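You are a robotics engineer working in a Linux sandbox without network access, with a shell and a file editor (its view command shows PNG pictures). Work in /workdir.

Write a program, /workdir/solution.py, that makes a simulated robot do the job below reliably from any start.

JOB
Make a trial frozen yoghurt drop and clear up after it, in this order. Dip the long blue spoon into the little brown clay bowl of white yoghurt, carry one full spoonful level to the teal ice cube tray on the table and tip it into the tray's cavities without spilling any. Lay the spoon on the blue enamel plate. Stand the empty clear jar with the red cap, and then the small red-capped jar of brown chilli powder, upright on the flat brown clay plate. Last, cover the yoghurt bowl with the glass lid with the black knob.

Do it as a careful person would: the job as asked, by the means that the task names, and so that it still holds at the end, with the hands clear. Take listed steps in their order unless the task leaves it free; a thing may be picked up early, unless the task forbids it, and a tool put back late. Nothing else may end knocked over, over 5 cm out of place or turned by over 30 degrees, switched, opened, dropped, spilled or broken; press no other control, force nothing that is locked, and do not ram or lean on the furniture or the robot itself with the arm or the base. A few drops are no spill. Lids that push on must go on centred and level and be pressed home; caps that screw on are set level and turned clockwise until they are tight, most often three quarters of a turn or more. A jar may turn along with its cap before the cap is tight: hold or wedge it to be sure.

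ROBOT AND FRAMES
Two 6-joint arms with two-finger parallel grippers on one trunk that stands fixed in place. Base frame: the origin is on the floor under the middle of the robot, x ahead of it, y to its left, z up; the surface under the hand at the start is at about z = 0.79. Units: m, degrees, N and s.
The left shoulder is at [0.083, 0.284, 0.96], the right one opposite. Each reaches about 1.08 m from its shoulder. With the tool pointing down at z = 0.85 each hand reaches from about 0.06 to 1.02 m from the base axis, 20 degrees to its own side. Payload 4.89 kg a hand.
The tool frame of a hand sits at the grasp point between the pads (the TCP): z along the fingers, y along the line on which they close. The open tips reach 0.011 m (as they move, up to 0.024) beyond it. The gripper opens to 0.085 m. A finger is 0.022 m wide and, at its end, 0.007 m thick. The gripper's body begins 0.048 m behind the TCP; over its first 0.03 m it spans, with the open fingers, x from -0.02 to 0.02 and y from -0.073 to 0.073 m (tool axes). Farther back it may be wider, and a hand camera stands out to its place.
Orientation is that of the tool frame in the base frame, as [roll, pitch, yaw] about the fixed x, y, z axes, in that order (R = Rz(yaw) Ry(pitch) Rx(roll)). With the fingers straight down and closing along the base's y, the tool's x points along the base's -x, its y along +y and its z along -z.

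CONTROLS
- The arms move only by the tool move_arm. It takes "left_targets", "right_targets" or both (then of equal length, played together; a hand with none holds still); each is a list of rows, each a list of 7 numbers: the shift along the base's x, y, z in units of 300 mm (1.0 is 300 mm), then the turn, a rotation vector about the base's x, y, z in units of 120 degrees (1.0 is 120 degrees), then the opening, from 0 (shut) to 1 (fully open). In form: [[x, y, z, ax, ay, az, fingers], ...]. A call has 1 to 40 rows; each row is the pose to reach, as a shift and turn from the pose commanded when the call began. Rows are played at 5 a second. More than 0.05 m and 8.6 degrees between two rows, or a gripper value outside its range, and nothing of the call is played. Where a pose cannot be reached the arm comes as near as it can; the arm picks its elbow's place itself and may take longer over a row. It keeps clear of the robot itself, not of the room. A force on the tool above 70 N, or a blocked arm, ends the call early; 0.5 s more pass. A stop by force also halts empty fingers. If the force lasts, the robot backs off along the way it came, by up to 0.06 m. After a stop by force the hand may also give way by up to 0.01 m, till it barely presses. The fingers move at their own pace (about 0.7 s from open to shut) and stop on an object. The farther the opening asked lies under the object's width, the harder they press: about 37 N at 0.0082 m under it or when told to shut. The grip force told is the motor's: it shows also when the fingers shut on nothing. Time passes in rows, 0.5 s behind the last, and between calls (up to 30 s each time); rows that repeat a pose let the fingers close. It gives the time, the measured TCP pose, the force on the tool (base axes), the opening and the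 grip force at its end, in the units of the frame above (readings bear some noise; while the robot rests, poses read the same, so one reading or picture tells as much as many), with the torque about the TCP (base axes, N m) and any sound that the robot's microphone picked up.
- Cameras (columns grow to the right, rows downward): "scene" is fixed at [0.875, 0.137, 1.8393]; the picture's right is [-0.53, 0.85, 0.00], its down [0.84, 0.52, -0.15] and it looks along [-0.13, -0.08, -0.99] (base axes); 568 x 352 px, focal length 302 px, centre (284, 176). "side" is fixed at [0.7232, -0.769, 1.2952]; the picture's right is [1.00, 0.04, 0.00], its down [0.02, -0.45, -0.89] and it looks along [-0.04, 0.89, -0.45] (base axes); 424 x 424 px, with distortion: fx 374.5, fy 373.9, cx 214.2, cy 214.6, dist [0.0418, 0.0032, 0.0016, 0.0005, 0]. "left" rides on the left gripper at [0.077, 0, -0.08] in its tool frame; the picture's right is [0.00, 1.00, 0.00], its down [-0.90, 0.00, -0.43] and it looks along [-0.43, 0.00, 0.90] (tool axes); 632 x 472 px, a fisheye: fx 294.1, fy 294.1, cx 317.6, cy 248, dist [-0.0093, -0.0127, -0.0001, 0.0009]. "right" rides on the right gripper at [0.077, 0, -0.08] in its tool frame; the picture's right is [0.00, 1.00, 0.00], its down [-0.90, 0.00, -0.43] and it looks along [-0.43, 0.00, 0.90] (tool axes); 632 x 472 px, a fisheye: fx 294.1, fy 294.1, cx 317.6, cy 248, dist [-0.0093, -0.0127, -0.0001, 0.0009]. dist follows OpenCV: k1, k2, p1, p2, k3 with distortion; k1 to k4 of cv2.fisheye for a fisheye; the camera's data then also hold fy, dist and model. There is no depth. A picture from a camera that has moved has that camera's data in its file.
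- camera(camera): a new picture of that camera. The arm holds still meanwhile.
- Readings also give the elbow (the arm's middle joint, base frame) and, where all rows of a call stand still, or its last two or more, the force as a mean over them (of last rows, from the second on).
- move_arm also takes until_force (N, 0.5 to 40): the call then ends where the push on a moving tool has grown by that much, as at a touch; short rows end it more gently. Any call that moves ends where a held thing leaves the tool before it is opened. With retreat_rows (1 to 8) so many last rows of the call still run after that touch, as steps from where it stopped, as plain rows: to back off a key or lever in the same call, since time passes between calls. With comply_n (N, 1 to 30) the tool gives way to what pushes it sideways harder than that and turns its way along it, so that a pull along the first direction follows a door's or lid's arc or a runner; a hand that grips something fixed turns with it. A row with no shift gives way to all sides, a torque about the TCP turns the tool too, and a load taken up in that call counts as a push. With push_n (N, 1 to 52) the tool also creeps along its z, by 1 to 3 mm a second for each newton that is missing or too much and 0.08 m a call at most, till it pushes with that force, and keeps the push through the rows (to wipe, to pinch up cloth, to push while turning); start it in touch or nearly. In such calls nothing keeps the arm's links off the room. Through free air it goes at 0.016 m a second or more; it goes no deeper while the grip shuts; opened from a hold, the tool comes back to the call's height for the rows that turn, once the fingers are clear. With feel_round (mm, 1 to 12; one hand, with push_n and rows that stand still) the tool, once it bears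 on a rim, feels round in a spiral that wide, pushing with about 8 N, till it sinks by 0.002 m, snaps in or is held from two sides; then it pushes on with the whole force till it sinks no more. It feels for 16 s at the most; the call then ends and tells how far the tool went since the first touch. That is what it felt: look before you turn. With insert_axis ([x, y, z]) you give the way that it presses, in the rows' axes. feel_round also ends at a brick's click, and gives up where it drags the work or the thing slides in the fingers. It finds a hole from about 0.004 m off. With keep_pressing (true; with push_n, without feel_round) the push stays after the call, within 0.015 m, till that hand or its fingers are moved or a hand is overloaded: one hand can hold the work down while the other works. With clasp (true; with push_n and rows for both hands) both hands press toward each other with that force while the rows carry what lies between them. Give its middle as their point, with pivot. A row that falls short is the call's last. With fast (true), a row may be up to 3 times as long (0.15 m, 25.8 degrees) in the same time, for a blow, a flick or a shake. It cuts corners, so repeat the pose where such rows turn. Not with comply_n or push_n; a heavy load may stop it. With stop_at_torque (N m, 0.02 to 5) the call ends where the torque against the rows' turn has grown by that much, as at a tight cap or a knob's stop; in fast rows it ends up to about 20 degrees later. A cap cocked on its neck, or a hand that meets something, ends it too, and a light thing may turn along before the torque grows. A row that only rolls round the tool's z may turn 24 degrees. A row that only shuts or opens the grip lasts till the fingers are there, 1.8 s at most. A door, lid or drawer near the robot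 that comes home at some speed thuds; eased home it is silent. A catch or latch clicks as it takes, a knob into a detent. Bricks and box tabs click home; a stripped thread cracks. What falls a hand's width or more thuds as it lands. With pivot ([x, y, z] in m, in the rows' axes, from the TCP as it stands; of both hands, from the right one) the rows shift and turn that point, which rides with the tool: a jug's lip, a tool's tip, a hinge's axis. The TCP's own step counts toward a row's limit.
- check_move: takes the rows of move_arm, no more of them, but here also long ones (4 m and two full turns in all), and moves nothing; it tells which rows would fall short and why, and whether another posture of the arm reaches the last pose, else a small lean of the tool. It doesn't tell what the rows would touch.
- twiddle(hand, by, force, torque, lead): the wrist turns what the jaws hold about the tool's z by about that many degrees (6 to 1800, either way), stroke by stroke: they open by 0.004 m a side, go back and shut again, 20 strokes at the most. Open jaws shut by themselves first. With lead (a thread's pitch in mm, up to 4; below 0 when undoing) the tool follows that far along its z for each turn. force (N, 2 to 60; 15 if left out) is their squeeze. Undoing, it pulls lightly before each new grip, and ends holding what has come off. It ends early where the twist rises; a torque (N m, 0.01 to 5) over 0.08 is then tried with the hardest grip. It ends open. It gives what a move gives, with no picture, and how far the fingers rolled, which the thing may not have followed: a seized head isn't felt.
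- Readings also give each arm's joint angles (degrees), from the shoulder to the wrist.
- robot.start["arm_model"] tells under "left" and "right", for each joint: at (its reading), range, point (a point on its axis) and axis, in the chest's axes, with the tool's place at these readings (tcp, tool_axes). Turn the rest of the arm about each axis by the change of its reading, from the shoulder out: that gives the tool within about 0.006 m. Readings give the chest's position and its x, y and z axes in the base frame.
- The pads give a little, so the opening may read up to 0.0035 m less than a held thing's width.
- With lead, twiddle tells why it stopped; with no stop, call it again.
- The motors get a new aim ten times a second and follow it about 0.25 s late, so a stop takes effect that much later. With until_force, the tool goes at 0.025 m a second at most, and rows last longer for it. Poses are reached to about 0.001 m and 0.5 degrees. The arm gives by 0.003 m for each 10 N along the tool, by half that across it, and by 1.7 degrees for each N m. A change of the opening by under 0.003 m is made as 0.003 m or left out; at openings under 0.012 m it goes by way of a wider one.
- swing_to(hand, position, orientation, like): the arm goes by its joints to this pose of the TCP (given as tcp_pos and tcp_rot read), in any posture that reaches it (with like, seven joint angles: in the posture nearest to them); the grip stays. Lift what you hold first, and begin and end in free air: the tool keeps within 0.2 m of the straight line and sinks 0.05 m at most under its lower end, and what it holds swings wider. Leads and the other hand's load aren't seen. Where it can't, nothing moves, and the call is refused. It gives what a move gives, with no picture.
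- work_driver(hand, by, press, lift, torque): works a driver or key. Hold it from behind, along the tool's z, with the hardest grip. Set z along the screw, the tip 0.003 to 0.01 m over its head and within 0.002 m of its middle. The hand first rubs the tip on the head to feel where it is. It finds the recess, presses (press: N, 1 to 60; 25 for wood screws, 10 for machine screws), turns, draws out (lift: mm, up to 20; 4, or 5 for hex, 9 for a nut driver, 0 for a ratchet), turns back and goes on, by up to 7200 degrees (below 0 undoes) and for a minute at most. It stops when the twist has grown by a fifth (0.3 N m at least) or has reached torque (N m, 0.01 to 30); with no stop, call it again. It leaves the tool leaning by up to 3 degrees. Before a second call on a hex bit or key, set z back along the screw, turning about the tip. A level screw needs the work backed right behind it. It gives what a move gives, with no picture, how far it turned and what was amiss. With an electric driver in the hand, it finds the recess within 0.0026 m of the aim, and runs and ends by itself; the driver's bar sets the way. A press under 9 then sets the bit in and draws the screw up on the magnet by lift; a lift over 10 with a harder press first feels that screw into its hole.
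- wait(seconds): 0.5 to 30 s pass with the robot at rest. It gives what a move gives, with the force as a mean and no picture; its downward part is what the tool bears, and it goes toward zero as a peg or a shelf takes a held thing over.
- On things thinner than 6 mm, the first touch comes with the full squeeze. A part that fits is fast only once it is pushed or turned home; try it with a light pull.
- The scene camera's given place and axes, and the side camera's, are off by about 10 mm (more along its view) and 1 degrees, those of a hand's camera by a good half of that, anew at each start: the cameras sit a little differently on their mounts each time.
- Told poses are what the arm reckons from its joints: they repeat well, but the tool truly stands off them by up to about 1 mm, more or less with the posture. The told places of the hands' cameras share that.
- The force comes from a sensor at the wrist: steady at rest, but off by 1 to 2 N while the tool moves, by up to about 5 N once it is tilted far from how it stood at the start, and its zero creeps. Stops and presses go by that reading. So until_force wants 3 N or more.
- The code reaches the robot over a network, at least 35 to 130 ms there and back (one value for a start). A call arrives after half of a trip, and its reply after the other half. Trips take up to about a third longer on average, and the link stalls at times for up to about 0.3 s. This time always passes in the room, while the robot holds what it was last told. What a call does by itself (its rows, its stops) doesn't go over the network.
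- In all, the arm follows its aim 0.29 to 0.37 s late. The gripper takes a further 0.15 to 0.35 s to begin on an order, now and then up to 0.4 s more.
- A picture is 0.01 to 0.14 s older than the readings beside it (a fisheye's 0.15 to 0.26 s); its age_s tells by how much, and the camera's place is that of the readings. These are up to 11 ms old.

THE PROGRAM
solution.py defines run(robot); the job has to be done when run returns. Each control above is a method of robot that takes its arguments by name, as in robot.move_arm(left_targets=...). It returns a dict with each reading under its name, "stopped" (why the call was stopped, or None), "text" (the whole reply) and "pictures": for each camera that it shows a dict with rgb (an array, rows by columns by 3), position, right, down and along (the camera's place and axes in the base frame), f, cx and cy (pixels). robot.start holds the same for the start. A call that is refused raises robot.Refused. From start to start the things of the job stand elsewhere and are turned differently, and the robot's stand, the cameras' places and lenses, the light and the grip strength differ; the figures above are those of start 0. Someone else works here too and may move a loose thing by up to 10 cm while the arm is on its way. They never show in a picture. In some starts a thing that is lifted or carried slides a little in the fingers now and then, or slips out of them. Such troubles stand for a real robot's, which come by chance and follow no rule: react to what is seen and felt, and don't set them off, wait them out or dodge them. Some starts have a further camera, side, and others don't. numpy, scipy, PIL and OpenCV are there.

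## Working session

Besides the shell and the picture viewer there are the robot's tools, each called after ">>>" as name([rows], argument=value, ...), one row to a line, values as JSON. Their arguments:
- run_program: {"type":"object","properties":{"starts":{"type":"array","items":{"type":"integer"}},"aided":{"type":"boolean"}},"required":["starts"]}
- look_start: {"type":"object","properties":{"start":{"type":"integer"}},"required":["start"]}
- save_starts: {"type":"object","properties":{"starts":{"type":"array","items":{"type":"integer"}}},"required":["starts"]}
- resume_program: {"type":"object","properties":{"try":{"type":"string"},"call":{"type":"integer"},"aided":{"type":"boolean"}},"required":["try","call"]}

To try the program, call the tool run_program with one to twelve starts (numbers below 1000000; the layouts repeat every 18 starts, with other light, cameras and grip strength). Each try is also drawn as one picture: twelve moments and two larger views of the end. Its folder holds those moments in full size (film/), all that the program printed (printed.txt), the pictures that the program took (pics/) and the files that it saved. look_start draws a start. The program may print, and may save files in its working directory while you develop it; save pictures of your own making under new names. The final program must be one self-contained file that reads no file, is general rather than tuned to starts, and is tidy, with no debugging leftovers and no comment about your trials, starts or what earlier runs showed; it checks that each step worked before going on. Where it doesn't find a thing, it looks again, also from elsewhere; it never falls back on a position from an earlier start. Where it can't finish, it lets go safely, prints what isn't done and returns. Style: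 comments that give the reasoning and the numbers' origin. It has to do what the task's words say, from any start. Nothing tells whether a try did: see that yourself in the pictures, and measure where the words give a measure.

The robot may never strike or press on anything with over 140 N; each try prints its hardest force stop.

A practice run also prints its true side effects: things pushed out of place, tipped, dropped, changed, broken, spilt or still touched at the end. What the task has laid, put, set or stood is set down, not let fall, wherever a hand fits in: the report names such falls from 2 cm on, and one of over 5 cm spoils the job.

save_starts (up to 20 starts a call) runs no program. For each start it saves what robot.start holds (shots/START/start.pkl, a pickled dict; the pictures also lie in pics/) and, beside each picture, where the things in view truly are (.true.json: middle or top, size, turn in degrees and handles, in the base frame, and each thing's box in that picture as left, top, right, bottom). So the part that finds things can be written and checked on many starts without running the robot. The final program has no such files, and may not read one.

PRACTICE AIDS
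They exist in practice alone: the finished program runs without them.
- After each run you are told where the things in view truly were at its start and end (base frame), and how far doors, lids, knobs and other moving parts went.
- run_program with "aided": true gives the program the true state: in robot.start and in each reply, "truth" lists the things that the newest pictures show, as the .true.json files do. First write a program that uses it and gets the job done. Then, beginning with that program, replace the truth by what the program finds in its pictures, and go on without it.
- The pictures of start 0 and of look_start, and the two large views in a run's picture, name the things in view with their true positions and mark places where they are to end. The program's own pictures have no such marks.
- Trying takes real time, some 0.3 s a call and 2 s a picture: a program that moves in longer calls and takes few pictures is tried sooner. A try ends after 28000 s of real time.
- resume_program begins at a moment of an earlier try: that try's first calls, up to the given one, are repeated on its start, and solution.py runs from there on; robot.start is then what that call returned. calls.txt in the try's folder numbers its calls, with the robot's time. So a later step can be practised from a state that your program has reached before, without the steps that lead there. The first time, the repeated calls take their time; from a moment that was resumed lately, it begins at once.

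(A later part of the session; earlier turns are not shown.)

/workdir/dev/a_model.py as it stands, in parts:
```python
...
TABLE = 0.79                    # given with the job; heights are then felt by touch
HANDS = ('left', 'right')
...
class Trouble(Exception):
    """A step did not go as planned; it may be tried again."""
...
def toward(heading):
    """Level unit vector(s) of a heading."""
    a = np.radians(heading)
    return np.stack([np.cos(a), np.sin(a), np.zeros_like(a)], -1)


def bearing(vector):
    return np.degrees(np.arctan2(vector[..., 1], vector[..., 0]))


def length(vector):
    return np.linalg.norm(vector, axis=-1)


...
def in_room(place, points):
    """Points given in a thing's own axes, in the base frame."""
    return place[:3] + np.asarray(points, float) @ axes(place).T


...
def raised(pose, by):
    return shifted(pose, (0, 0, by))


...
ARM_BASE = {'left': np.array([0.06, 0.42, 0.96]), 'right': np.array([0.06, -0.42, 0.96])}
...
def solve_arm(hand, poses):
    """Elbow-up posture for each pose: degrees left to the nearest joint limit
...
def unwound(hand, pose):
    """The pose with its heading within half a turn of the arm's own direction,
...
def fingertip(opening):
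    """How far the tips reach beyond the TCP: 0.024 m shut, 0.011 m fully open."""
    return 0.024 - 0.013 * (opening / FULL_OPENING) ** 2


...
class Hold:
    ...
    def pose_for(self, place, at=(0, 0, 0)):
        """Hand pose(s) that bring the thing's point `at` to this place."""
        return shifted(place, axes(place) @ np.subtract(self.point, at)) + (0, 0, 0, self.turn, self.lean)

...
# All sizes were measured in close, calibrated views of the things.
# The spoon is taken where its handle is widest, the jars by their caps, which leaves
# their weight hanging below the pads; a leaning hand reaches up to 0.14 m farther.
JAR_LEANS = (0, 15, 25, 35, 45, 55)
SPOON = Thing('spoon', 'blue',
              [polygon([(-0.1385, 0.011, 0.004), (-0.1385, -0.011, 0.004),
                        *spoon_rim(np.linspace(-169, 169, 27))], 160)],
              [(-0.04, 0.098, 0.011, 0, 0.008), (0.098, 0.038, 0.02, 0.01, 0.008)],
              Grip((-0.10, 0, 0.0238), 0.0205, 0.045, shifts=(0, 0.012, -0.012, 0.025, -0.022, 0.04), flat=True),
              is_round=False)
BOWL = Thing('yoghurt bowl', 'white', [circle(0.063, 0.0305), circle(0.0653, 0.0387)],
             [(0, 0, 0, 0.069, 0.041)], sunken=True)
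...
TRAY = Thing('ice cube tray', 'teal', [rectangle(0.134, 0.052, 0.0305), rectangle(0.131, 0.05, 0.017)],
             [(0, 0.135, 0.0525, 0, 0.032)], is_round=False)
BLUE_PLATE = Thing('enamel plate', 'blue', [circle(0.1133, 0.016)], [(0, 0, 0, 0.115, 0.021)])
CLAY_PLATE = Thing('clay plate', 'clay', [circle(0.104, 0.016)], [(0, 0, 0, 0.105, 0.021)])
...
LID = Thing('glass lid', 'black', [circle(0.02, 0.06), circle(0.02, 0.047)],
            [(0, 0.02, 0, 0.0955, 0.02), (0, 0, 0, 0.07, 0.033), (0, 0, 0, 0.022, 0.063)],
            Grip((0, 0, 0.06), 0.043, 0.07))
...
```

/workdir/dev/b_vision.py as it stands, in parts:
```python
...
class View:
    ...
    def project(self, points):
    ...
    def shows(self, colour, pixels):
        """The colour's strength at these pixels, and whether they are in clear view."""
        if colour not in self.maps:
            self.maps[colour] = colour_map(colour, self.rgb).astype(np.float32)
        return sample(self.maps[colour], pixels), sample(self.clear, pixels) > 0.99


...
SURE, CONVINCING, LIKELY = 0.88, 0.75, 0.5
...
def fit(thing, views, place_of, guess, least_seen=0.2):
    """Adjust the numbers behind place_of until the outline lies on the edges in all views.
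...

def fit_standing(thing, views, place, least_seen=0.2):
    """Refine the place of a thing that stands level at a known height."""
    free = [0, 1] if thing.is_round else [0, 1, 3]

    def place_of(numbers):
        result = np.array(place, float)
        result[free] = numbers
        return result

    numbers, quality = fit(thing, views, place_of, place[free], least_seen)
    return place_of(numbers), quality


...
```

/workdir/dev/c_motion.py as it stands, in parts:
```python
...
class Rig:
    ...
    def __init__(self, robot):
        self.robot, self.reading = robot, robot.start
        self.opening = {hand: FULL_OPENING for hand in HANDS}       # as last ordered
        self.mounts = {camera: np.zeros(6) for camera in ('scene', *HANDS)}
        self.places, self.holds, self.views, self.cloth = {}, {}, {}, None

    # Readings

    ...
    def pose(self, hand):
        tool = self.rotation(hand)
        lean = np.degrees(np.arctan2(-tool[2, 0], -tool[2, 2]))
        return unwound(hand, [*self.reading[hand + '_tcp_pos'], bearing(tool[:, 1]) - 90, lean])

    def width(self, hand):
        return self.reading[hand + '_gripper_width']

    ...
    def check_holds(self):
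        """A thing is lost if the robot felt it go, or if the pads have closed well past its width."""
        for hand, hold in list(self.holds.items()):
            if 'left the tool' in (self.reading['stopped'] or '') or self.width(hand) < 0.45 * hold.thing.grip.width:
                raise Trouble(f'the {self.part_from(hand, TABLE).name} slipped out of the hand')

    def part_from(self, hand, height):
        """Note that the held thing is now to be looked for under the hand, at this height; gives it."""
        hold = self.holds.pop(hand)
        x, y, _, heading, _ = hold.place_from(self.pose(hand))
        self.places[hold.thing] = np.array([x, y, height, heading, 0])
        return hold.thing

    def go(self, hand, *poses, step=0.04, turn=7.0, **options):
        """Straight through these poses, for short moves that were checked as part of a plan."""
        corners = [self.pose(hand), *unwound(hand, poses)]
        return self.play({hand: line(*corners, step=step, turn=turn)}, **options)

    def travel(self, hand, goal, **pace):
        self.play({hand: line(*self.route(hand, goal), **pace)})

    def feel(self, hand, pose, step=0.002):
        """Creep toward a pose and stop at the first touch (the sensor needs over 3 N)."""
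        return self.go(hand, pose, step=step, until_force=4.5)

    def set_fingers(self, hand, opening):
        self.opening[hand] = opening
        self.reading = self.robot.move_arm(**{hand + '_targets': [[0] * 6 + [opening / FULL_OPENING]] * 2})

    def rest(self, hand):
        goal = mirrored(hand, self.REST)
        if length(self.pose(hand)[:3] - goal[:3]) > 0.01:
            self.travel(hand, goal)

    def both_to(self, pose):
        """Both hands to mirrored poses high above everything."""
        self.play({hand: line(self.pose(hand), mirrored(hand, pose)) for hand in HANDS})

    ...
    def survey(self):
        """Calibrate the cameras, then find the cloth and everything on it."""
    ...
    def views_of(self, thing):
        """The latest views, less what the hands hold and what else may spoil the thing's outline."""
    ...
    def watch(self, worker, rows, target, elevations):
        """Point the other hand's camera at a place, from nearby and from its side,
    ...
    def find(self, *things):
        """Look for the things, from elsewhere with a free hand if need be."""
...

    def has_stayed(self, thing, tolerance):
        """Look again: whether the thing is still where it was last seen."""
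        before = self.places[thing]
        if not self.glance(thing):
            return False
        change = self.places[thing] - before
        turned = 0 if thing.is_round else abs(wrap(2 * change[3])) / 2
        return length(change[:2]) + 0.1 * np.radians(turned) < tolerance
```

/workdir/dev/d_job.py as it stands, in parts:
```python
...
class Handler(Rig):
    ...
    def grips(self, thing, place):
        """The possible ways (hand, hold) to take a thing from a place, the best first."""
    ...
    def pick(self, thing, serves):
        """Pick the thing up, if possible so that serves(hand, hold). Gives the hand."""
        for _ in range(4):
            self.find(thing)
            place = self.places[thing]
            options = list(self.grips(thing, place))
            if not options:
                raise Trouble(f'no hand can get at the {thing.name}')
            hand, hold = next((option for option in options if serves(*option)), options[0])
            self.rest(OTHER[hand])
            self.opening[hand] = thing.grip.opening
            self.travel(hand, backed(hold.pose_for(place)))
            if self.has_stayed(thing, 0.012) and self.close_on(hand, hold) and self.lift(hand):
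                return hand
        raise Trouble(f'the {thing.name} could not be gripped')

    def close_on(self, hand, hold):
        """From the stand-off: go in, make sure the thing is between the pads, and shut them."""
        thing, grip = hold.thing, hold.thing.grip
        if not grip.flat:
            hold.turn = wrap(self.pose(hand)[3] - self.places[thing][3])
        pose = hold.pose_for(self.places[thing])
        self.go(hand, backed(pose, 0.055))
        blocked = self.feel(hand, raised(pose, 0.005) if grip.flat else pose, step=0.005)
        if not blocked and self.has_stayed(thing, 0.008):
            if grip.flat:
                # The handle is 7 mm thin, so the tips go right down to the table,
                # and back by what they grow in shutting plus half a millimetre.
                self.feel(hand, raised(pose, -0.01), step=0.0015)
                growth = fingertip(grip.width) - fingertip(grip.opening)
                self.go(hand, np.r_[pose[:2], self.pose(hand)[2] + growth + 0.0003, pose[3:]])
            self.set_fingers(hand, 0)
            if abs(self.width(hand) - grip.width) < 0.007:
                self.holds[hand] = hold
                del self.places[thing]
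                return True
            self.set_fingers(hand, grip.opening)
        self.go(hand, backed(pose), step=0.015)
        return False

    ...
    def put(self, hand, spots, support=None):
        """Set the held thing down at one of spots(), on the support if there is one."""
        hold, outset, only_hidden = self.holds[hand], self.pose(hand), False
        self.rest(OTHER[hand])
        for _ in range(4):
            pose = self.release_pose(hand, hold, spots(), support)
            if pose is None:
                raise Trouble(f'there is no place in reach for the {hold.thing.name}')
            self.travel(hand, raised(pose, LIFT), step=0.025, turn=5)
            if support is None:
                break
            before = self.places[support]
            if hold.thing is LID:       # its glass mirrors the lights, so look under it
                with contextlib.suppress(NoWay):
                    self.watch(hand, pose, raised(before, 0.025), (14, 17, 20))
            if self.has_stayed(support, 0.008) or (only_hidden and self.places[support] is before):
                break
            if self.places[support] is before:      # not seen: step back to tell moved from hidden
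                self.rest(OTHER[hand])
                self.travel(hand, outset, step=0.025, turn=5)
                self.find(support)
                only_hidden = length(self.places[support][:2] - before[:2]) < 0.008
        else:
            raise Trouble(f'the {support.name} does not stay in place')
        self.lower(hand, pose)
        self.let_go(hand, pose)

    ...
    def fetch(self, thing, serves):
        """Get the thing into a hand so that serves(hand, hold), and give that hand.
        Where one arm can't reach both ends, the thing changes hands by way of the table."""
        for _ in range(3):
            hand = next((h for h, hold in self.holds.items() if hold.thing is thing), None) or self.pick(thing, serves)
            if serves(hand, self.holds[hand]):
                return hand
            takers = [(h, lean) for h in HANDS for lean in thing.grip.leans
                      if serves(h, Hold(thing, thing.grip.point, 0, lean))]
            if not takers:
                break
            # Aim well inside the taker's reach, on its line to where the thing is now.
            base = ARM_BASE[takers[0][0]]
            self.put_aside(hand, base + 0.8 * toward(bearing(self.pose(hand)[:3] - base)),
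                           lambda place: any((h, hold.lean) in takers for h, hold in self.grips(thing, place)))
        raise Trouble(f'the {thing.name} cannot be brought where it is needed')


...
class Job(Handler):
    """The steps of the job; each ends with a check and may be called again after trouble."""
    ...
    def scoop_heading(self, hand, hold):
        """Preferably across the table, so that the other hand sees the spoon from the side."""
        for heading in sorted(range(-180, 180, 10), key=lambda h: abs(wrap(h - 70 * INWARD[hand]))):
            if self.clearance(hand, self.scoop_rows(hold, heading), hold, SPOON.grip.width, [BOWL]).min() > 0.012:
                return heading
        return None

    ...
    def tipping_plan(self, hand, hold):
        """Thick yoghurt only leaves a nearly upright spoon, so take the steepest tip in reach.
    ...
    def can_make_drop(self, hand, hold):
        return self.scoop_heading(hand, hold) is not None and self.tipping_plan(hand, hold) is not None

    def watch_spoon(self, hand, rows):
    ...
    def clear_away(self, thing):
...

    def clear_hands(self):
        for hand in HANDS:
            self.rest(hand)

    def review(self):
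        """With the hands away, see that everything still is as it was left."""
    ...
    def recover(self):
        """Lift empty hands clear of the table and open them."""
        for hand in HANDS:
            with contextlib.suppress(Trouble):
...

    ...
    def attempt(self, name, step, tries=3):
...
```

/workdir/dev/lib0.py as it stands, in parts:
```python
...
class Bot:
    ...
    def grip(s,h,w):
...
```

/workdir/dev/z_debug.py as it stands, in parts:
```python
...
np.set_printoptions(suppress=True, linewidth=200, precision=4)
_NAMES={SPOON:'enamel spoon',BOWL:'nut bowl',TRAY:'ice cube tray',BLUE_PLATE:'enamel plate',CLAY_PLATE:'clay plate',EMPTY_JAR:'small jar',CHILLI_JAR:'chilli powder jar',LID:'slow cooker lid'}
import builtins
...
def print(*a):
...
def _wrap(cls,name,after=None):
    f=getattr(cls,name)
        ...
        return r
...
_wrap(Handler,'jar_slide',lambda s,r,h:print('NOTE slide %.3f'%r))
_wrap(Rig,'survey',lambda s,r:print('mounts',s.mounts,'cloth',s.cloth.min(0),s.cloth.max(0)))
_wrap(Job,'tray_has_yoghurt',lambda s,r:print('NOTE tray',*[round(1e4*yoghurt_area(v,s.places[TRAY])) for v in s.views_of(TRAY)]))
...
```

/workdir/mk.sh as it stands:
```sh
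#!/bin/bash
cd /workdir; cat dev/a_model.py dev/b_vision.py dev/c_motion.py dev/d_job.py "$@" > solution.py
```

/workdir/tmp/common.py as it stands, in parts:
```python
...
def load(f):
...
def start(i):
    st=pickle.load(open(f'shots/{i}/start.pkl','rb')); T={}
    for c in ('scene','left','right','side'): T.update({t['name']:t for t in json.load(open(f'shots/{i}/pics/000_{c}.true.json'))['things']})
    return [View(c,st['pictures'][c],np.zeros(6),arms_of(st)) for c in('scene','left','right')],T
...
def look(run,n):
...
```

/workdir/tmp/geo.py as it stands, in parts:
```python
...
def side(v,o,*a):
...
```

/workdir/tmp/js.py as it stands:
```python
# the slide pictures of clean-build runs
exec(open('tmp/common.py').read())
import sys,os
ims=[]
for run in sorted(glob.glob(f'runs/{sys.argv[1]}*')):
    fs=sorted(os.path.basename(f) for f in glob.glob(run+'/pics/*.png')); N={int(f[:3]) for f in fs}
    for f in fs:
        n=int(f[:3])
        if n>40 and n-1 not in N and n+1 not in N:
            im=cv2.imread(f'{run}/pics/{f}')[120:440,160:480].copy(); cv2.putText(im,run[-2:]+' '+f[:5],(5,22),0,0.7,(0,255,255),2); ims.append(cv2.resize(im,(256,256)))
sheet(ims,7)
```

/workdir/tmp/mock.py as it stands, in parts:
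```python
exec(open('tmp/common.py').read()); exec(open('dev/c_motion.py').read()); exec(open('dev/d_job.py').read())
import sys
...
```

View /workdir/runs/031_start58/film.png

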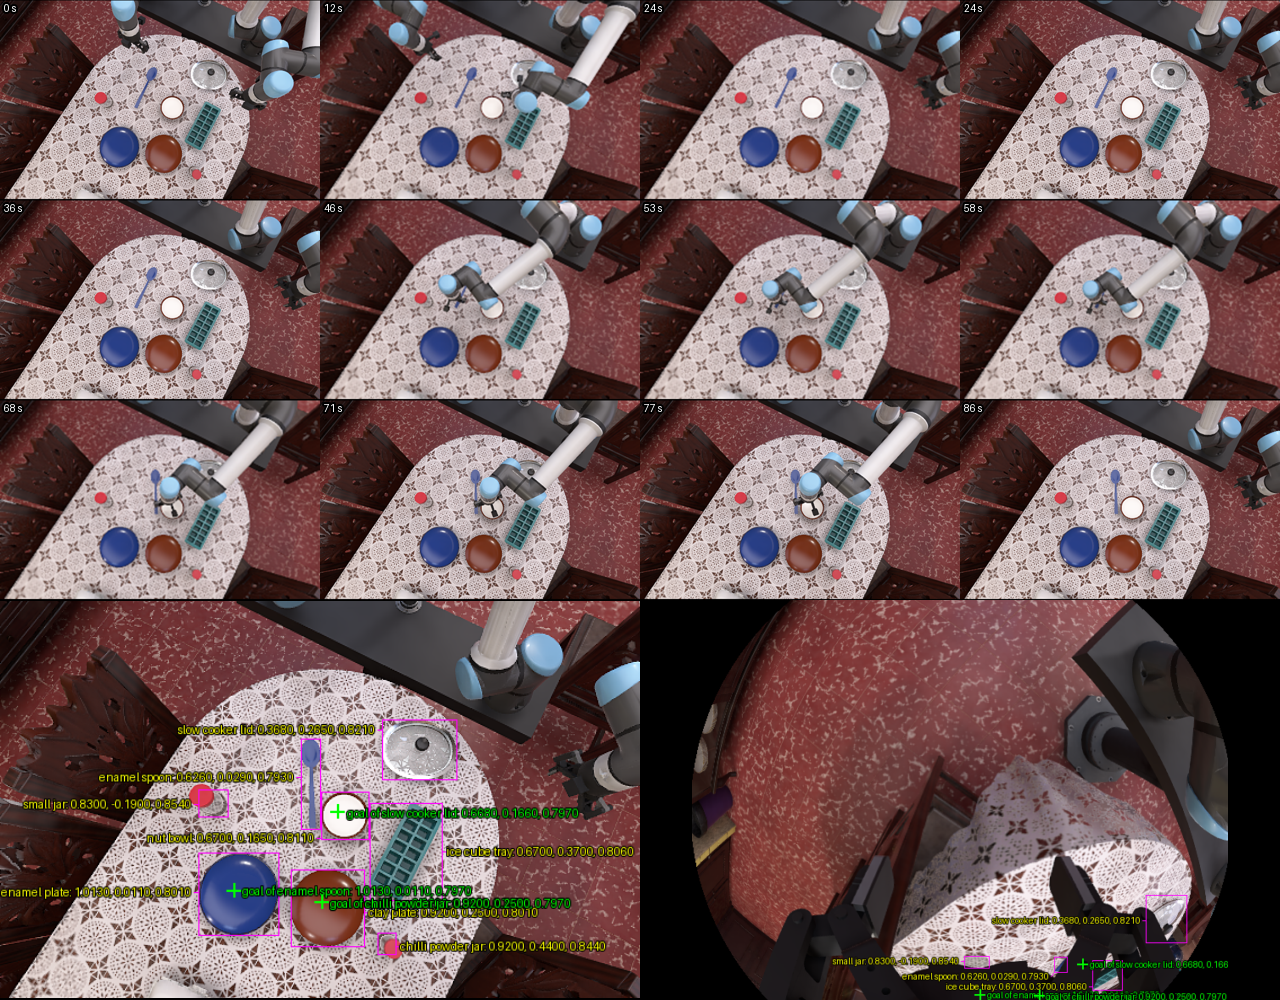

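```bash
cd /workdir; for f in runs/0*/log.txt; do awk -v f=$f '/^(fetch|pick|close_on|scoop|carry|tip|put|check_tray)/{p=q; q=$0} /^fetch/{t=$0} /^  t .*left the tool/{print f, "|", t, "|", q, "| t", $2}' $f; done | cut -c6-120; ls -d runs/0* | wc -l
cat > tmp/hw.py <<'EOF'
exec(open('tmp/common.py').read())
for run in ('029_start20','029_start22','029_start24'):
    d=look(run,8); p=d['P'][SPOON]; v=min((d['views'][h] for h in HANDS),key=lambda v:length(v.position-p[:3]))
    xs=np.arange(-0.13,0.061,0.02); y=np.arange(-0.02,0.02,0.0002)
    P=np.array([[(x,b,0.004) for b in y] for x in xs]); c,_=v.shows('blue',v.project(in_room(p,P)))
    print(dict(zip(xs.round(2).tolist(),((c>0.5).sum(1)*0.2).round(1).tolist())))
EOF
python3 tmp/hw.py; cat dev/z_dry.py dev/z_res.py tmp/res.py; python3 tmp/js.py 031_start64 >/dev/null; cp tmp/m.png tmp/m1.png
```

```text
024_start11/log.txt | fetch glass lid | close_on right | t 249.4
024_start17/log.txt | fetch glass lid | put left yoghurt bowl | t 237.4
028_start14/log.txt | fetch spoon | close_on left | t 79.6
029_start18/log.txt | fetch glass lid | close_on right | t 224.9
029_start21/log.txt | fetch spoon | close_on left | t 62.6
029_start21/log.txt | fetch glass lid | close_on left | t 247.7
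85
{-0.13: 21.4, -0.11: 20.0, -0.09: 18.4, -0.07: 17.6, -0.05: 16.4, -0.03: 15.6, -0.01: 13.8, 0.01: 4.8, 0.03: 1.8, 0.05: 1.0}
{-0.13: 21.8, -0.11: 20.2, -0.09: 19.0, -0.07: 17.6, -0.05: 16.8, -0.03: 15.8, -0.01: 14.4, 0.01: 14.0, 0.03: 12.0, 0.05: 12.4}
{-0.13: 21.8, -0.11: 20.6, -0.09: 19.2, -0.07: 18.8, -0.05: 16.8, -0.03: 16.0, -0.01: 14.8, 0.01: 13.8, 0.03: 13.2, 0.05: 12.6}

# dry mode: the spoon stays out of the yoghurt
SCOOP[:,1]+=0.075
Job.spoon_load=lambda s,h: 0 if s.tipped else 0.04

def restored(robot):
    j=Job(_Spy(robot)); B={t.name:t for t in THINGS}
    j.mounts={k:np.array(v) for k,v in {'left': [-0.0009467648497910681, -0.0027690413677101673, -2.269813659095933e-05, -0.008511387246018793, -0.0013893695434529134, 0.0007684223232051777], 'right': [-0.0010288796859346935, 0.00012283887042329153, -0.003762543203493772, 0.002351607364571842, 0.0008409794511613663, 0.0072727341866172255], 'scene': [-0.0011102125740003492, 0.002278691356470372, 0.01591244096576381, 0.015571183188465565, -0.005962543219097082, -0.00950855966962577]}.items()}
    j.cloth=np.array([[0.25, 0.15000000596046448], [0.25999999046325684, 0.20000000298023224], [0.2750000059604645, 0.24500000476837158], [0.30000001192092896, 0.3100000023841858], [0.3050000071525574, 0.3199999928474426], [0.33500000834465027, 0.36500000953674316], [0.3499999940395355, 0.38499999046325684], [0.4099999964237213, 0.45500001311302185], [0.4399999976158142, 0.48500001430511475], [0.4650000035762787, 0.5049999952316284], [0.5199999809265137, 0.5400000214576721], [0.5299999713897705, 0.5450000166893005], [0.5550000071525574, 0.5550000071525574], [0.6399999856948853, 0.5849999785423279], [0.6899999976158142, 0.6000000238418579], [0.7450000047683716, 0.6050000190734863], [0.8100000023841858, 0.6050000190734863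], [1.1349999904632568, 0.6000000238418579], [1.1449999809265137, 0.5899999737739563], [1.1449999809265137, -0.10000000149011612], [1.1399999856948853, -0.4399999976158142], [1.1299999952316284, -0.44999998807907104], [0.8299999833106995, -0.44999998807907104], [0.7049999833106995, -0.4449999928474426], [0.6499999761581421, -0.4350000023841858], [0.5849999785423279, -0.41499999165534973], [0.5350000262260437, -0.39500001072883606], [0.5249999761581421, -0.38999998569488525], [0.4650000035762787, -0.3499999940395355], [0.4099999964237213, -0.3050000071525574], [0.39500001072883606, -0.28999999165534973], [0.3499999940395355, -0.23499999940395355], [0.33000001311302185, -0.20999999344348907], [0.3149999976158142, -0.1850000023841858], [0.28999999165534973, -0.12999999523162842], [0.2800000011920929, -0.10499999672174454], [0.26499998569488525, -0.06499999761581421], [0.25, 0.02500000037252903]],np.float32)
    j.places={B[k]:np.array(v) for k,v in {'empty jar': [0.878189013665314, -0.24060376479915455, 0.79, 0.0, 0.0], 'chilli jar': [0.9712570411390641, 0.3914145478488853, 0.79, 0.0, 0.0], 'enamel plate': [0.9705753571397928, -0.04107157597836188, 0.79, 0.0, 0.0], 'clay plate': [0.9705696437804671, 0.2005925628986142, 0.79, 0.0, 0.0], 'yoghurt bowl': [0.689916628569189, 0.16359877359696734, 0.79, 0.0, 0.0], 'ice cube tray': [0.7203066543494334, 0.32141948617627436, 0.79, -0.3377086526796868, 0.0], 'glass lid': [0.45963650182026927, 0.12175346292262366, 0.79, 0.0, 0.0]}.items()}
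    j.holds={h:Hold(B[o[0]],*o[1:]) for h,o in {'left': ('spoon', [-0.09818961674987838, 0.0, 0.0238], 0.0, 0.3057818497445674)}.items()}
    for h in j.holds: j.opening[h]=0
    j.reading=robot.wait(seconds=0.5)
    return j
# res.py RUN n : writes dev/z_res.py restoring the Job state after look n (state as at look n+1), prints the call to resume from
import pickle,sys,re,numpy as np
run,n=sys.argv[1],int(sys.argv[2]); d=pickle.load(open(f'runs/{run}/v{n:03d}.pkl','rb'))
L=lambda a:np.asarray(a,float).tolist()
open('dev/z_res.py','w').write(f'''
def restored(robot):
    j=Job(_Spy(robot)); B={{t.name:t for t in THINGS}}
    j.mounts={{k:np.array(v) for k,v in { {k:L(v) for k,v in d['mounts'].items()} }.items()}}
    j.cloth=np.array({L(d['cloth'])},np.float32)
    j.places={{B[k]:np.array(v) for k,v in { {k:L(v) for k,v in d['places'].items()} }.items()}}
    j.holds={{h:Hold(B[o[0]],*o[1:]) for h,o in { {h:(o[0],L(o[1]),float(o[2]),float(o[3])) for h,o in d['holds'].items()} }.items()}}
    for h in j.holds: j.opening[h]=0
    j.reading=robot.wait(seconds=0.5)
    return j
''')
print(d['time'])
```

View /workdir/tmp/m1.png

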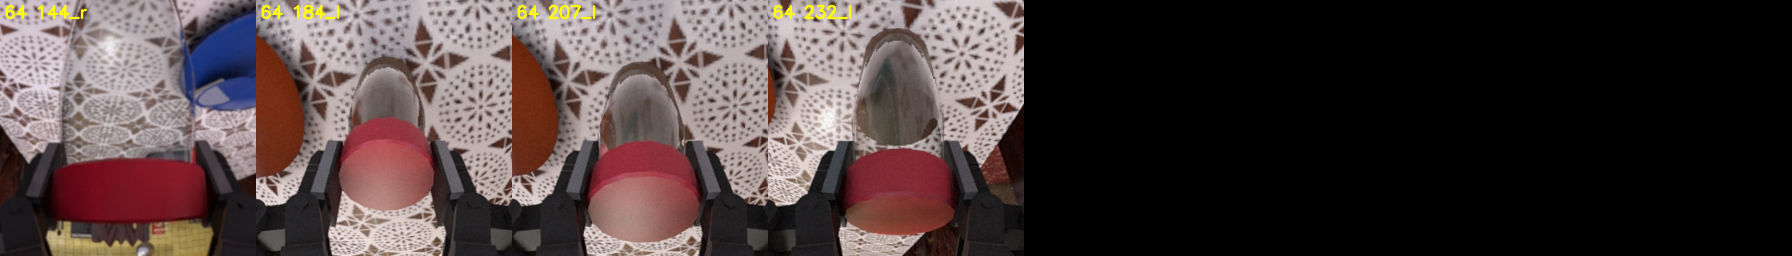

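```bash
cd /workdir; python3 - <<'EOF'
def sub(f,a,b):
    s=open(f).read(); assert s.count(a)==1,(f,a,s.count(a)); open(f,'w').write(s.replace(a,b))
a='dev/a_model.py'; d='dev/d_job.py'; c='dev/c_motion.py'; b='dev/b_vision.py'
sub(a,'''# The spoon is taken where its handle is widest, the jars by their caps, which leaves
# their weight hanging below the pads; a leaning hand reaches up to 0.14 m farther.
JAR_LEANS = (0, 15, 25, 35, 45, 55)
''','''# The spoon is taken where its handle is widest, or, if that end is hemmed in, nearer its neck.
SPOON_SHIFTS = (0, 0.012, -0.012, 0.025, -0.022, 0.04, 0.1, 0.085, 0.115, 0.07, 0.13, 0.055, -0.032)
# The jars are taken by their caps, which leaves their weight hanging below the pads;
# a leaning hand reaches up to 0.14 m farther.
JAR_LEANS = (0, 15, 25, 35, 45, 55)
''')
sub(a,'shifts=(0, 0.012, -0.012, 0.025, -0.022, 0.04)','shifts=SPOON_SHIFTS')
sub(b,'''def fit_standing(thing, views, place, least_seen=0.2):
    """Refine the place of a thing that stands level at a known height."""
    free = [0, 1] if thing.is_round else [0, 1, 3]

    def place_of(numbers):
        result = np.array(place, float)
        result[free] = numbers
        return result

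    numbers, quality = fit(thing, views, place_of, place[free], least_seen)
    return place_of(numbers), quality
''','''def fit_place(thing, views, place, free, least_seen):
    """Refine those numbers of a place whose indices are in `free`."""
    def place_of(numbers):
        result = np.array(place, float)
        result[free] = numbers
        return result

    numbers, quality = fit(thing, views, place_of, place[free], least_seen)
    return place_of(numbers), quality


def fit_standing(thing, views, place, least_seen=0.2):
    """Refine the place of a thing whose height and slope are known."""
    return fit_place(thing, views, place, [0, 1] if thing.is_round else [0, 1, 3], least_seen)


def fit_fallen(thing, views, place):
    """Refine height and slope too. The first view gave the place, so the guesses lie on its
    line of sight, up to the height of the bowl's rim and as steep as a spoon in the bowl."""
    sight = views[0].position - place[:3]
    free, leans = ([0, 1, 2], [0]) if thing.is_round else ([0, 1, 2, 3, 4], [0, 8, -8, 16, -16, -24])
    guesses = [np.r_[place[:3] + sight * (TABLE + height - place[2]) / sight[2], place[3], lean]
               for height in (0, 0.015, 0.03, 0.045) for lean in leans]
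    return max((fit_place(thing, views, guess, free, 0.3) for guess in guesses), key=lambda item: item[1])
''')
sub(c,'''        self.places, self.holds, self.views, self.cloth = {}, {}, {}, None
''','''        self.places, self.holds, self.views, self.cloth = {}, {}, {}, None
        self.fallen = set()         # things that slipped out and have not been gripped since
''')
sub(c,'''                raise Trouble(f'the {self.part_from(hand, TABLE).name} slipped out of the hand')
''','''                self.fallen.add(self.part_from(hand, TABLE))
                raise Trouble(f'the {hold.thing.name} slipped out of the hand')
''')
sub(d,'''    def clear_hands(self):
        for hand in HANDS:
            self.rest(hand)

''','')
sub(c,'''    def both_to(self, pose):''','''    def clear_hands(self):
        for hand in HANDS:
            self.rest(hand)

    def both_to(self, pose):''')
sub(c,'''    def has_stayed(self, thing, tolerance):''','''    def find_fallen(self, thing):
        """A fallen thing may lie on top of others, so look from overhead and from the side."""
        self.clear_hands()
        self.find(thing)
        place = self.places[thing]
        idle = max(HANDS, key=lambda hand: length(place[:3] - ARM_BASE[hand]))
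        self.watch(idle, self.pose(idle), raised(place, thing.grip.point[2]), (45, 55, 35))
        self.look()
        found, quality = fit_fallen(thing, self.views_of(thing), place)
        if quality >= LIKELY and found[2] > TABLE + 0.005:      # any lower, it is flat on the cloth
            self.places[thing] = found

    def has_stayed(self, thing, tolerance):''')
sub(d,'''        for _ in range(4):
            self.find(thing)
            place = self.places[thing]
''','''        if thing in self.fallen:
            self.find_fallen(thing)
        for _ in range(4):
            self.find(thing)
            place = self.places[thing]
''')
sub(d,'''                self.feel(hand, raised(pose, -0.01), step=0.0015)
                growth = fingertip(grip.width) - fingertip(grip.opening)
                self.go(hand, np.r_[pose[:2], self.pose(hand)[2] + growth + 0.0003, pose[3:]])
            self.set_fingers(hand, 0)
            if abs(self.width(hand) - grip.width) < 0.007:
                self.holds[hand] = hold
''','''                touched = self.feel(hand, raised(pose, -0.01), step=0.0015)
                growth = fingertip(grip.width) - fingertip(grip.opening)
                self.go(hand, np.r_[pose[:2], self.pose(hand)[2] + growth + 0.0003, pose[3:]])
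                if not touched:     # a handle that juts into the air is taken deeper
                    hold.point = raised(hold.point, self.pose(hand)[2] - pose[2])
            self.set_fingers(hand, 0)
            if abs(self.width(hand) - grip.width) < 0.0105:     # the spoon's neck is 8 mm narrower
                self.holds[hand] = hold
                self.fallen.discard(thing)
''')
sub(d,'''                           lambda place: any((h, hold.lean) in takers for h, hold in self.grips(thing, place)))
''','''                           lambda place: any((h, hold.lean) in takers and serves(h, hold)
                                             for h, hold in self.grips(thing, place)))
''')
sub(d,'''        Where one arm can't reach both ends, the thing changes hands by way of the table."""''',
'''        Where the first grip can't do that, the thing is set on the table and taken anew."""''')
sub(d,'''        return self.scoop_heading(hand, hold) is not None and self.tipping_plan(hand, hold) is not None
''','''        """For scooping, the fingers keep to the handle's outer half, well away from the yoghurt."""
        can_scoop = hold.point[0] < -0.05 and self.scoop_heading(hand, hold) is not None
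        return (can_scoop or self.tipped) and self.tipping_plan(hand, hold) is not None
''')
sub(d,'''        self.find(support)
        hand = self.fetch(thing, lambda h''','''        if thing not in self.fallen:        # else it may hide the support, which put() looks at anyway
            self.find(support)
        hand = self.fetch(thing, lambda h''')
sub('dev/z_debug.py','''_wrap(Rig,'survey',''','''def _ff(s,r,th):
    t=_T.get(_NAMES[th]); print('NOTE fallen',th.name,s.places[th],max(_Q),t and (t['centre'],t['yaw'],t['tilt'],t['foot_top_z'])); _Q.clear()
_wrap(Rig,'find_fallen',_ff); _wrap(Handler,'put_aside')
_wrap(Rig,'survey',''')
# practice harness: lay the spoon and the lid gently on/beside other things, then let the program recover them
import json
K=[]
for i in range(18):
    T={t['name']:t for c in ('scene','left','right','side') for t in json.load(open(f'shots/{i}/pics/000_{c}.true.json'))['things']}
    K.append(T['slow cooker lid']['centre'][:2]+T['nut bowl']['centre'][:2])
open('dev/z_stage.py','w').write('''
_K=np.array(%r)
def _lay(j,th,place):
    h=j.fetch(th,lambda h,o: solve_arm(h,unwound(h,o.pose_for(raised(place,0.03))))[0].min()>3); o=j.holds[h]
    j.travel(h,o.pose_for(raised(place,0.03)),step=0.025,turn=5); low=place.copy(); low[2]=TABLE-0.005
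    j.feel(h,o.pose_for(low),0.003); j.set_fingers(h,th.grip.opening); j.fallen.add(j.part_from(h,TABLE)); j.go(h,raised(j.pose(h),0.04)); j.recover()
def _run(robot):
    j=Job(robot); j.survey(); P=j.places
    i=length(_K-np.r_[P[LID][:2],P[BOWL][:2]]).argmin()
    def at(th,head,along,side,z): return np.r_[P[th][:3]+along*toward(head)+side*toward(head+90)+(0,0,z),head,0]
    name,p=[('handle beside bowl',at(BOWL,0,0.1,-0.094,0.02)),('across tray',at(TRAY,-60,-0.04,0,0.035)),('head on tray',at(TRAY,-90,-0.115,0,0.035)),
        ('across bowl',at(BOWL,-10,-0.01,0,0.045)),('in clay plate',at(CLAY_PLATE,-10,-0.05,0,0.025)),('in blue plate',at(BLUE_PLATE,-10,-0.05,0,0.025)),
        ('handle on bowl',at(BOWL,-80,0.125,0,0.045)),('head in bowl',at(BOWL,-20,-0.092,0,0.045)),('handle on clay plate',at(CLAY_PLATE,-135,0.14,0,0.045))][i%%9]
    print('NOTE scenario',i,name); _lay(j,SPOON,p)
    ok=(i%%9 not in (0,2,6) or j.attempt('drop',j.make_drop)) and j.attempt('spoon',lambda:j.clear_away(SPOON)); print('The spoon',name,ok)
    if not ok: j.attempt('give up',j.give_up,1)
    to=bearing(P[BOWL]-P[LID]); name,p=[('half on bowl',at(BOWL,to,-0.09,0,0.045)),('off centre on bowl',at(BOWL,to,-0.03,0,0.045)),('on tray end',at(TRAY,0,-0.16,0,0.045))][i%%3]
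    p[3]=P[LID][3]; print('NOTE scenario',name); _lay(j,LID,p); print('The lid',name,j.attempt('lid',lambda:j.clear_away(LID))); j.attempt('give up',j.give_up,1)
''' % K)
EOF
(python3 tmp/mock.py "[0,100]" "range(18)" > tmp/a.txt 2>&1 &  python3 tmp/mock.py "[1,102]" "range(18)" > tmp/b.txt 2>&1; wait); cat tmp/a.txt tmp/b.txt | grep -c "job is done"; grep -h -E "Trouble|Error|Not done" tmp/a.txt tmp/b.txt | cut -c1-200
./mk.sh dev/z_debug.py dev/z_dry.py dev/z_stage.py; python3 -c "import solution"
```

```text
72
```

```bash
cd /workdir; cat dev/{a_model,b_vision,c_motion,d_job,z_debug,z_dry,z_stage}.py | cmp - solution.py && echo "practice build in place"; ls runs | tail -1; ls dev_bak3/solution_031.py
```

```text
practice build in place
031_start69
dev_bak3/solution_031.py
```

>>> run_program(starts=[9,1,2,3,13,14,6,7,8], aided=true)

```text
start 9: the program ran to its end; ended at 307 s after 235 calls; force stops 0; side effects: none; picture: runs/032_start9/film.png
truly, at the start (base frame, m): enamel spoon middle [0.67, -0.189, 0.793], turned -90.0 degrees; nut bowl middle [0.532, -0.06, 0.811], turned 146.0 degrees; ice cube tray middle [0.67, 0.27, 0.806], turned 0.0 degrees; enamel plate middle [0.92, -0.09, 0.801], turned -90.0 degrees; small jar middle [0.83, -0.29, 0.854], turned -90.0 degrees; clay plate middle [0.92, 0.15, 0.801], turned -90.0 degrees; chilli powder jar middle [0.92, 0.34, 0.844], turned -90.0 degrees; slow cooker lid middle [0.347, 0.17, 0.821], turned -175.0 degrees; chilli powder jar cap middle [0.92, 0.34, 0.909], turned -90.0 degrees; small jar cap middle [0.83, -0.29, 0.929], turned -90.0 degrees
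truly, at the end (base frame, m): enamel spoon middle [0.887, -0.071, 0.814], turned -30.0 degrees; nut bowl middle [0.533, -0.047, 0.811], turned 145.0 degrees; ice cube tray middle [0.67, 0.27, 0.806], turned 0.0 degrees; enamel plate middle [0.92, -0.09, 0.801], turned -90.0 degrees; small jar middle [0.83, -0.29, 0.854], turned -90.0 degrees; clay plate middle [0.92, 0.15, 0.801], turned -90.0 degrees; chilli powder jar middle [0.92, 0.34, 0.844], turned -90.0 degrees; slow cooker lid middle [0.534, -0.047, 0.863], turned -24.0 degrees
The spoon handle beside bowl True
The lid half on bowl True
tilts {'enamel spoon': 3}

start 1: the program ran to its end; ended at 220 s after 177 calls; force stops 0; side effects: none; picture: runs/032_start1/film.png
truly, at the start (base frame, m): enamel spoon middle [0.67, -0.239, 0.793], turned -90.0 degrees; nut bowl middle [0.695, 0.045, 0.811], turned 160.0 degrees; ice cube tray middle [0.67, 0.22, 0.806], turned 0.0 degrees; enamel plate middle [0.92, -0.14, 0.801], turned -90.0 degrees; small jar middle [0.83, -0.34, 0.854], turned -90.0 degrees; clay plate middle [0.92, 0.1, 0.801], turned -90.0 degrees; chilli powder jar middle [0.92, 0.29, 0.844], turned -90.0 degrees; slow cooker lid middle [0.396, -0.008, 0.821], turned 150.0 degrees; chilli powder jar cap middle [0.92, 0.29, 0.909], turned -90.0 degrees; small jar cap middle [0.83, -0.34, 0.929], turned -90.0 degrees
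truly, at the end (base frame, m): enamel spoon middle [0.885, -0.129, 0.814], turned -20.0 degrees; nut bowl middle [0.695, 0.045, 0.811], turned 160.0 degrees; ice cube tray middle [0.67, 0.22, 0.806], turned 0.0 degrees; enamel plate middle [0.92, -0.14, 0.801], turned -90.0 degrees; small jar middle [0.83, -0.34, 0.854], turned -90.0 degrees; clay plate middle [0.92, 0.1, 0.801], turned -90.0 degrees; chilli powder jar middle [0.92, 0.29, 0.844], turned -90.0 degrees; slow cooker lid middle [0.699, 0.041, 0.863], turned 135.0 degrees
The spoon across tray True
The lid off centre on bowl True
tilts {'enamel spoon': 1}

start 2: the program ran to its end; ended at 366 s after 249 calls; force stops 0; side effects: none; picture: runs/032_start2/film.png
truly, at the start (base frame, m): enamel spoon middle [0.677, -0.1, 0.793], turned 172.0 degrees; nut bowl middle [0.685, 0.1, 0.811], turned 51.0 degrees; ice cube tray middle [0.72, 0.32, 0.806], turned 0.0 degrees; enamel plate middle [0.97, -0.04, 0.801], turned -90.0 degrees; small jar middle [0.88, -0.24, 0.854], turned -90.0 degrees; clay plate middle [0.97, 0.2, 0.801], turned -90.0 degrees; chilli powder jar middle [0.97, 0.39, 0.844], turned -90.0 degrees; slow cooker lid middle [0.452, 0.192, 0.821], turned 2.0 degrees; small jar cap middle [0.88, -0.24, 0.929], turned -90.0 degrees; chilli powder jar cap middle [0.97, 0.39, 0.909], turned -90.0 degrees
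truly, at the end (base frame, m): enamel spoon middle [0.775, -0.026, 0.793], turned 50.0 degrees; nut bowl middle [0.686, 0.1, 0.811], turned 50.0 degrees; ice cube tray middle [0.72, 0.32, 0.806], turned 0.0 degrees; enamel plate middle [0.97, -0.04, 0.801], turned -90.0 degrees; small jar middle [0.88, -0.24, 0.854], turned -90.0 degrees; clay plate middle [0.97, 0.2, 0.801], turned -90.0 degrees; chilli powder jar middle [0.97, 0.39, 0.844], turned -90.0 degrees; slow cooker lid middle [0.687, 0.095, 0.863], turned -27.0 degrees
Trouble while trying to drop: the ice cube tray is nowhere to be seen.
Trouble while trying to drop: the ice cube tray is nowhere to be seen.
Trouble while trying to drop: the ice cube tray is nowhere to be seen.
The spoon head on tray False
The lid on tray end True
tilts {}

start 3: the program ran to its end; ended at 281 s after 256 calls; force stops 0; side effects: none; picture: runs/032_start3/film.png
truly, at the start (base frame, m): enamel spoon middle [0.585, -0.095, 0.793], turned 5.0 degrees; nut bowl middle [0.68, 0.122, 0.811], turned -23.0 degrees; ice cube tray middle [0.67, 0.32, 0.806], turned 0.0 degrees; enamel plate middle [0.92, -0.04, 0.801], turned -90.0 degrees; small jar middle [0.83, -0.24, 0.854], turned -90.0 degrees; clay plate middle [0.92, 0.2, 0.801], turned -90.0 degrees; chilli powder jar middle [0.92, 0.39, 0.844], turned -90.0 degrees; slow cooker lid middle [0.468, 0.061, 0.821], turned -91.0 degrees; small jar cap middle [0.83, -0.24, 0.929], turned -90.0 degrees; chilli powder jar cap middle [0.92, 0.39, 0.909], turned -90.0 degrees
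truly, at the end (base frame, m): enamel spoon middle [0.87, -0.025, 0.813], turned -17.0 degrees; nut bowl middle [0.68, 0.122, 0.811], turned -23.0 degrees; ice cube tray middle [0.67, 0.32, 0.806], turned 0.0 degrees; enamel plate middle [0.92, -0.04, 0.801], turned -90.0 degrees; small jar middle [0.83, -0.24, 0.854], turned -90.0 degrees; clay plate middle [0.92, 0.2, 0.801], turned -90.0 degrees; chilli powder jar middle [0.92, 0.39, 0.844], turned -90.0 degrees; slow cooker lid middle [0.585, 0.094, 0.851], turned -83.0 degrees
The spoon across bowl True
Trouble while trying to lid: the glass lid is nowhere to be seen.
Trouble while trying to lid: the glass lid is nowhere to be seen.
Trouble while trying to lid: the glass lid is nowhere to be seen.
The lid half on bowl False
tilts {'enamel spoon': 4, 'slow cooker lid': 23}

start 13: the program ran to its end; ended at 213 s after 162 calls; force stops 0; side effects: none; picture: runs/032_start13/film.png
truly, at the start (base frame, m): enamel spoon middle [0.503, -0.219, 0.793], turned 57.0 degrees; nut bowl middle [0.672, 0.052, 0.811], turned -121.0 degrees; ice cube tray middle [0.67, 0.32, 0.806], turned 0.0 degrees; enamel plate middle [0.92, -0.04, 0.801], turned -90.0 degrees; small jar middle [0.83, -0.24, 0.854], turned -90.0 degrees; clay plate middle [0.92, 0.2, 0.801], turned -90.0 degrees; chilli powder jar middle [0.92, 0.39, 0.844], turned -90.0 degrees; slow cooker lid middle [0.389, 0.09, 0.821], turned 63.0 degrees; small jar cap middle [0.83, -0.24, 0.929], turned -90.0 degrees; chilli powder jar cap middle [0.92, 0.39, 0.909], turned -90.0 degrees
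truly, at the end (base frame, m): enamel spoon middle [0.871, -0.051, 0.813], turned 11.0 degrees; nut bowl middle [0.672, 0.052, 0.811], turned -120.0 degrees; ice cube tray middle [0.719, 0.375, 0.806], turned 0.0 degrees; enamel plate middle [0.92, -0.04, 0.801], turned -90.0 degrees; small jar middle [0.83, -0.24, 0.854], turned -90.0 degrees; clay plate middle [0.92, 0.2, 0.801], turned -90.0 degrees; chilli powder jar middle [0.92, 0.39, 0.844], turned -90.0 degrees; slow cooker lid middle [0.674, 0.052, 0.863], turned 58.0 degrees
The spoon in clay plate True
The lid off centre on bowl True
tilts {'enamel spoon': 3}

start 14: the program ran to its end; ended at 227 s after 162 calls; force stops 0; side effects: none; picture: runs/032_start14/film.png
truly, at the start (base frame, m): enamel spoon middle [0.67, -0.139, 0.793], turned -90.0 degrees; nut bowl middle [0.682, 0.106, 0.811], turned 14.0 degrees; ice cube tray middle [0.67, 0.32, 0.806], turned 0.0 degrees; enamel plate middle [0.92, -0.04, 0.801], turned -90.0 degrees; small jar middle [0.83, -0.24, 0.854], turned -90.0 degrees; clay plate middle [0.92, 0.2, 0.801], turned -90.0 degrees; chilli powder jar middle [0.92, 0.39, 0.844], turned -90.0 degrees; slow cooker lid middle [0.348, -0.026, 0.821], turned 63.0 degrees; small jar cap middle [0.83, -0.24, 0.929], turned -90.0 degrees
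truly, at the end (base frame, m): enamel spoon middle [0.88, -0.06, 0.813], turned 25.0 degrees; nut bowl middle [0.682, 0.106, 0.811], turned 15.0 degrees; ice cube tray middle [0.671, 0.32, 0.806], turned 0.0 degrees; enamel plate middle [0.92, -0.04, 0.801], turned -90.0 degrees; small jar middle [0.83, -0.24, 0.854], turned -90.0 degrees; clay plate middle [0.92, 0.2, 0.801], turned -90.0 degrees; chilli powder jar middle [0.92, 0.39, 0.844], turned -90.0 degrees; slow cooker lid middle [0.681, 0.104, 0.863], turned 8.0 degrees
The spoon in blue plate True
The lid on tray end True
tilts {'enamel spoon': 2}

start 6: the program ran to its end; ended at 283 s after 223 calls; force stops 0; side effects: none; picture: runs/032_start6/film.png
truly, at the start (base frame, m): enamel spoon middle [0.67, -0.139, 0.793], turned -90.0 degrees; nut bowl middle [0.657, 0.129, 0.811], turned -81.0 degrees; ice cube tray middle [0.67, 0.32, 0.806], turned 0.0 degrees; enamel plate middle [0.92, -0.04, 0.801], turned -90.0 degrees; small jar middle [0.83, -0.24, 0.854], turned -90.0 degrees; clay plate middle [0.92, 0.2, 0.801], turned -90.0 degrees; chilli powder jar middle [0.92, 0.39, 0.844], turned -90.0 degrees; slow cooker lid middle [0.343, 0.0, 0.821], turned -124.0 degrees; chilli powder jar cap middle [0.92, 0.39, 0.909], turned -90.0 degrees; small jar cap middle [0.83, -0.24, 0.929], turned -90.0 degrees
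truly, at the end (base frame, m): enamel spoon middle [0.888, -0.022, 0.814], turned -30.0 degrees; nut bowl middle [0.659, 0.129, 0.811], turned -81.0 degrees; ice cube tray middle [0.67, 0.32, 0.806], turned 0.0 degrees; enamel plate middle [0.921, -0.04, 0.801], turned -90.0 degrees; small jar middle [0.83, -0.24, 0.854], turned -90.0 degrees; clay plate middle [0.92, 0.2, 0.801], turned -90.0 degrees; chilli powder jar middle [0.92, 0.39, 0.844], turned -90.0 degrees; slow cooker lid middle [0.662, 0.135, 0.863], turned -136.0 degrees
The spoon handle on bowl True
The lid half on bowl True
tilts {'enamel spoon': 3}

start 7: the program ran to its end; ended at 288 s after 222 calls; force stops 0; side effects: spilled 5 ml or g; spilled 5 ml, and the words allow no drop; something was spilt; picture: runs/032_start7/film.png
truly, at the start (base frame, m): enamel spoon middle [0.531, -0.266, 0.793], turned -92.0 degrees; nut bowl middle [0.691, 0.075, 0.811], turned -50.0 degrees; ice cube tray middle [0.67, 0.32, 0.806], turned 0.0 degrees; enamel plate middle [0.92, -0.04, 0.801], turned -90.0 degrees; small jar middle [0.83, -0.24, 0.854], turned -90.0 degrees; clay plate middle [0.92, 0.2, 0.801], turned -90.0 degrees; chilli powder jar middle [0.92, 0.39, 0.844], turned -90.0 degrees; slow cooker lid middle [0.41, 0.081, 0.821], turned 127.0 degrees; chilli powder jar cap middle [0.92, 0.39, 0.909], turned -90.0 degrees; small jar cap middle [0.83, -0.24, 0.929], turned -90.0 degrees
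truly, at the end (base frame, m): enamel spoon middle [0.88, -0.045, 0.814], turned 5.0 degrees; nut bowl middle [0.692, 0.075, 0.811], turned -49.0 degrees; ice cube tray middle [0.67, 0.32, 0.806], turned 0.0 degrees; enamel plate middle [0.92, -0.04, 0.801], turned -90.0 degrees; small jar middle [0.83, -0.24, 0.854], turned -90.0 degrees; clay plate middle [0.92, 0.2, 0.801], turned -90.0 degrees; chilli powder jar middle [0.92, 0.39, 0.844], turned -90.0 degrees; slow cooker lid middle [0.526, 0.073, 0.837], turned 113.0 degrees
The spoon head in bowl True
Trouble while trying to lid: the yoghurt bowl is nowhere to be seen.
Trouble while trying to lid: the yoghurt bowl is nowhere to be seen.
Trouble while trying to lid: the yoghurt bowl is nowhere to be seen.
The lid off centre on bowl False
tilts {'enamel spoon': 1, 'slow cooker lid': 12}

start 8: the program ran to its end; ended at 229 s after 166 calls; force stops 0; side effects: none; picture: runs/032_start8/film.png
truly, at the start (base frame, m): enamel spoon middle [0.592, -0.108, 0.793], turned 0.0 degrees; nut bowl middle [0.649, 0.121, 0.811], turned -31.0 degrees; ice cube tray middle [0.67, 0.32, 0.806], turned 0.0 degrees; enamel plate middle [0.92, -0.04, 0.801], turned -90.0 degrees; small jar middle [0.83, -0.24, 0.854], turned -90.0 degrees; clay plate middle [0.92, 0.2, 0.801], turned -90.0 degrees; chilli powder jar middle [0.92, 0.39, 0.844], turned -90.0 degrees; slow cooker lid middle [0.37, 0.179, 0.821], turned 180.0 degrees; small jar cap middle [0.83, -0.24, 0.929], turned -90.0 degrees; chilli powder jar cap middle [0.92, 0.39, 0.909], turned -90.0 degrees
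truly, at the end (base frame, m): enamel spoon middle [0.888, -0.02, 0.814], turned -30.0 degrees; nut bowl middle [0.649, 0.121, 0.811], turned -31.0 degrees; ice cube tray middle [0.67, 0.32, 0.806], turned 0.0 degrees; enamel plate middle [0.92, -0.04, 0.801], turned -90.0 degrees; small jar middle [0.83, -0.24, 0.854], turned -90.0 degrees; clay plate middle [0.92, 0.2, 0.801], turned -90.0 degrees; chilli powder jar middle [0.92, 0.39, 0.844], turned -90.0 degrees; slow cooker lid middle [0.652, 0.122, 0.863], turned -52.0 degrees
The spoon handle on clay plate True
The lid on tray end True
tilts {'enamel spoon': 3}
```

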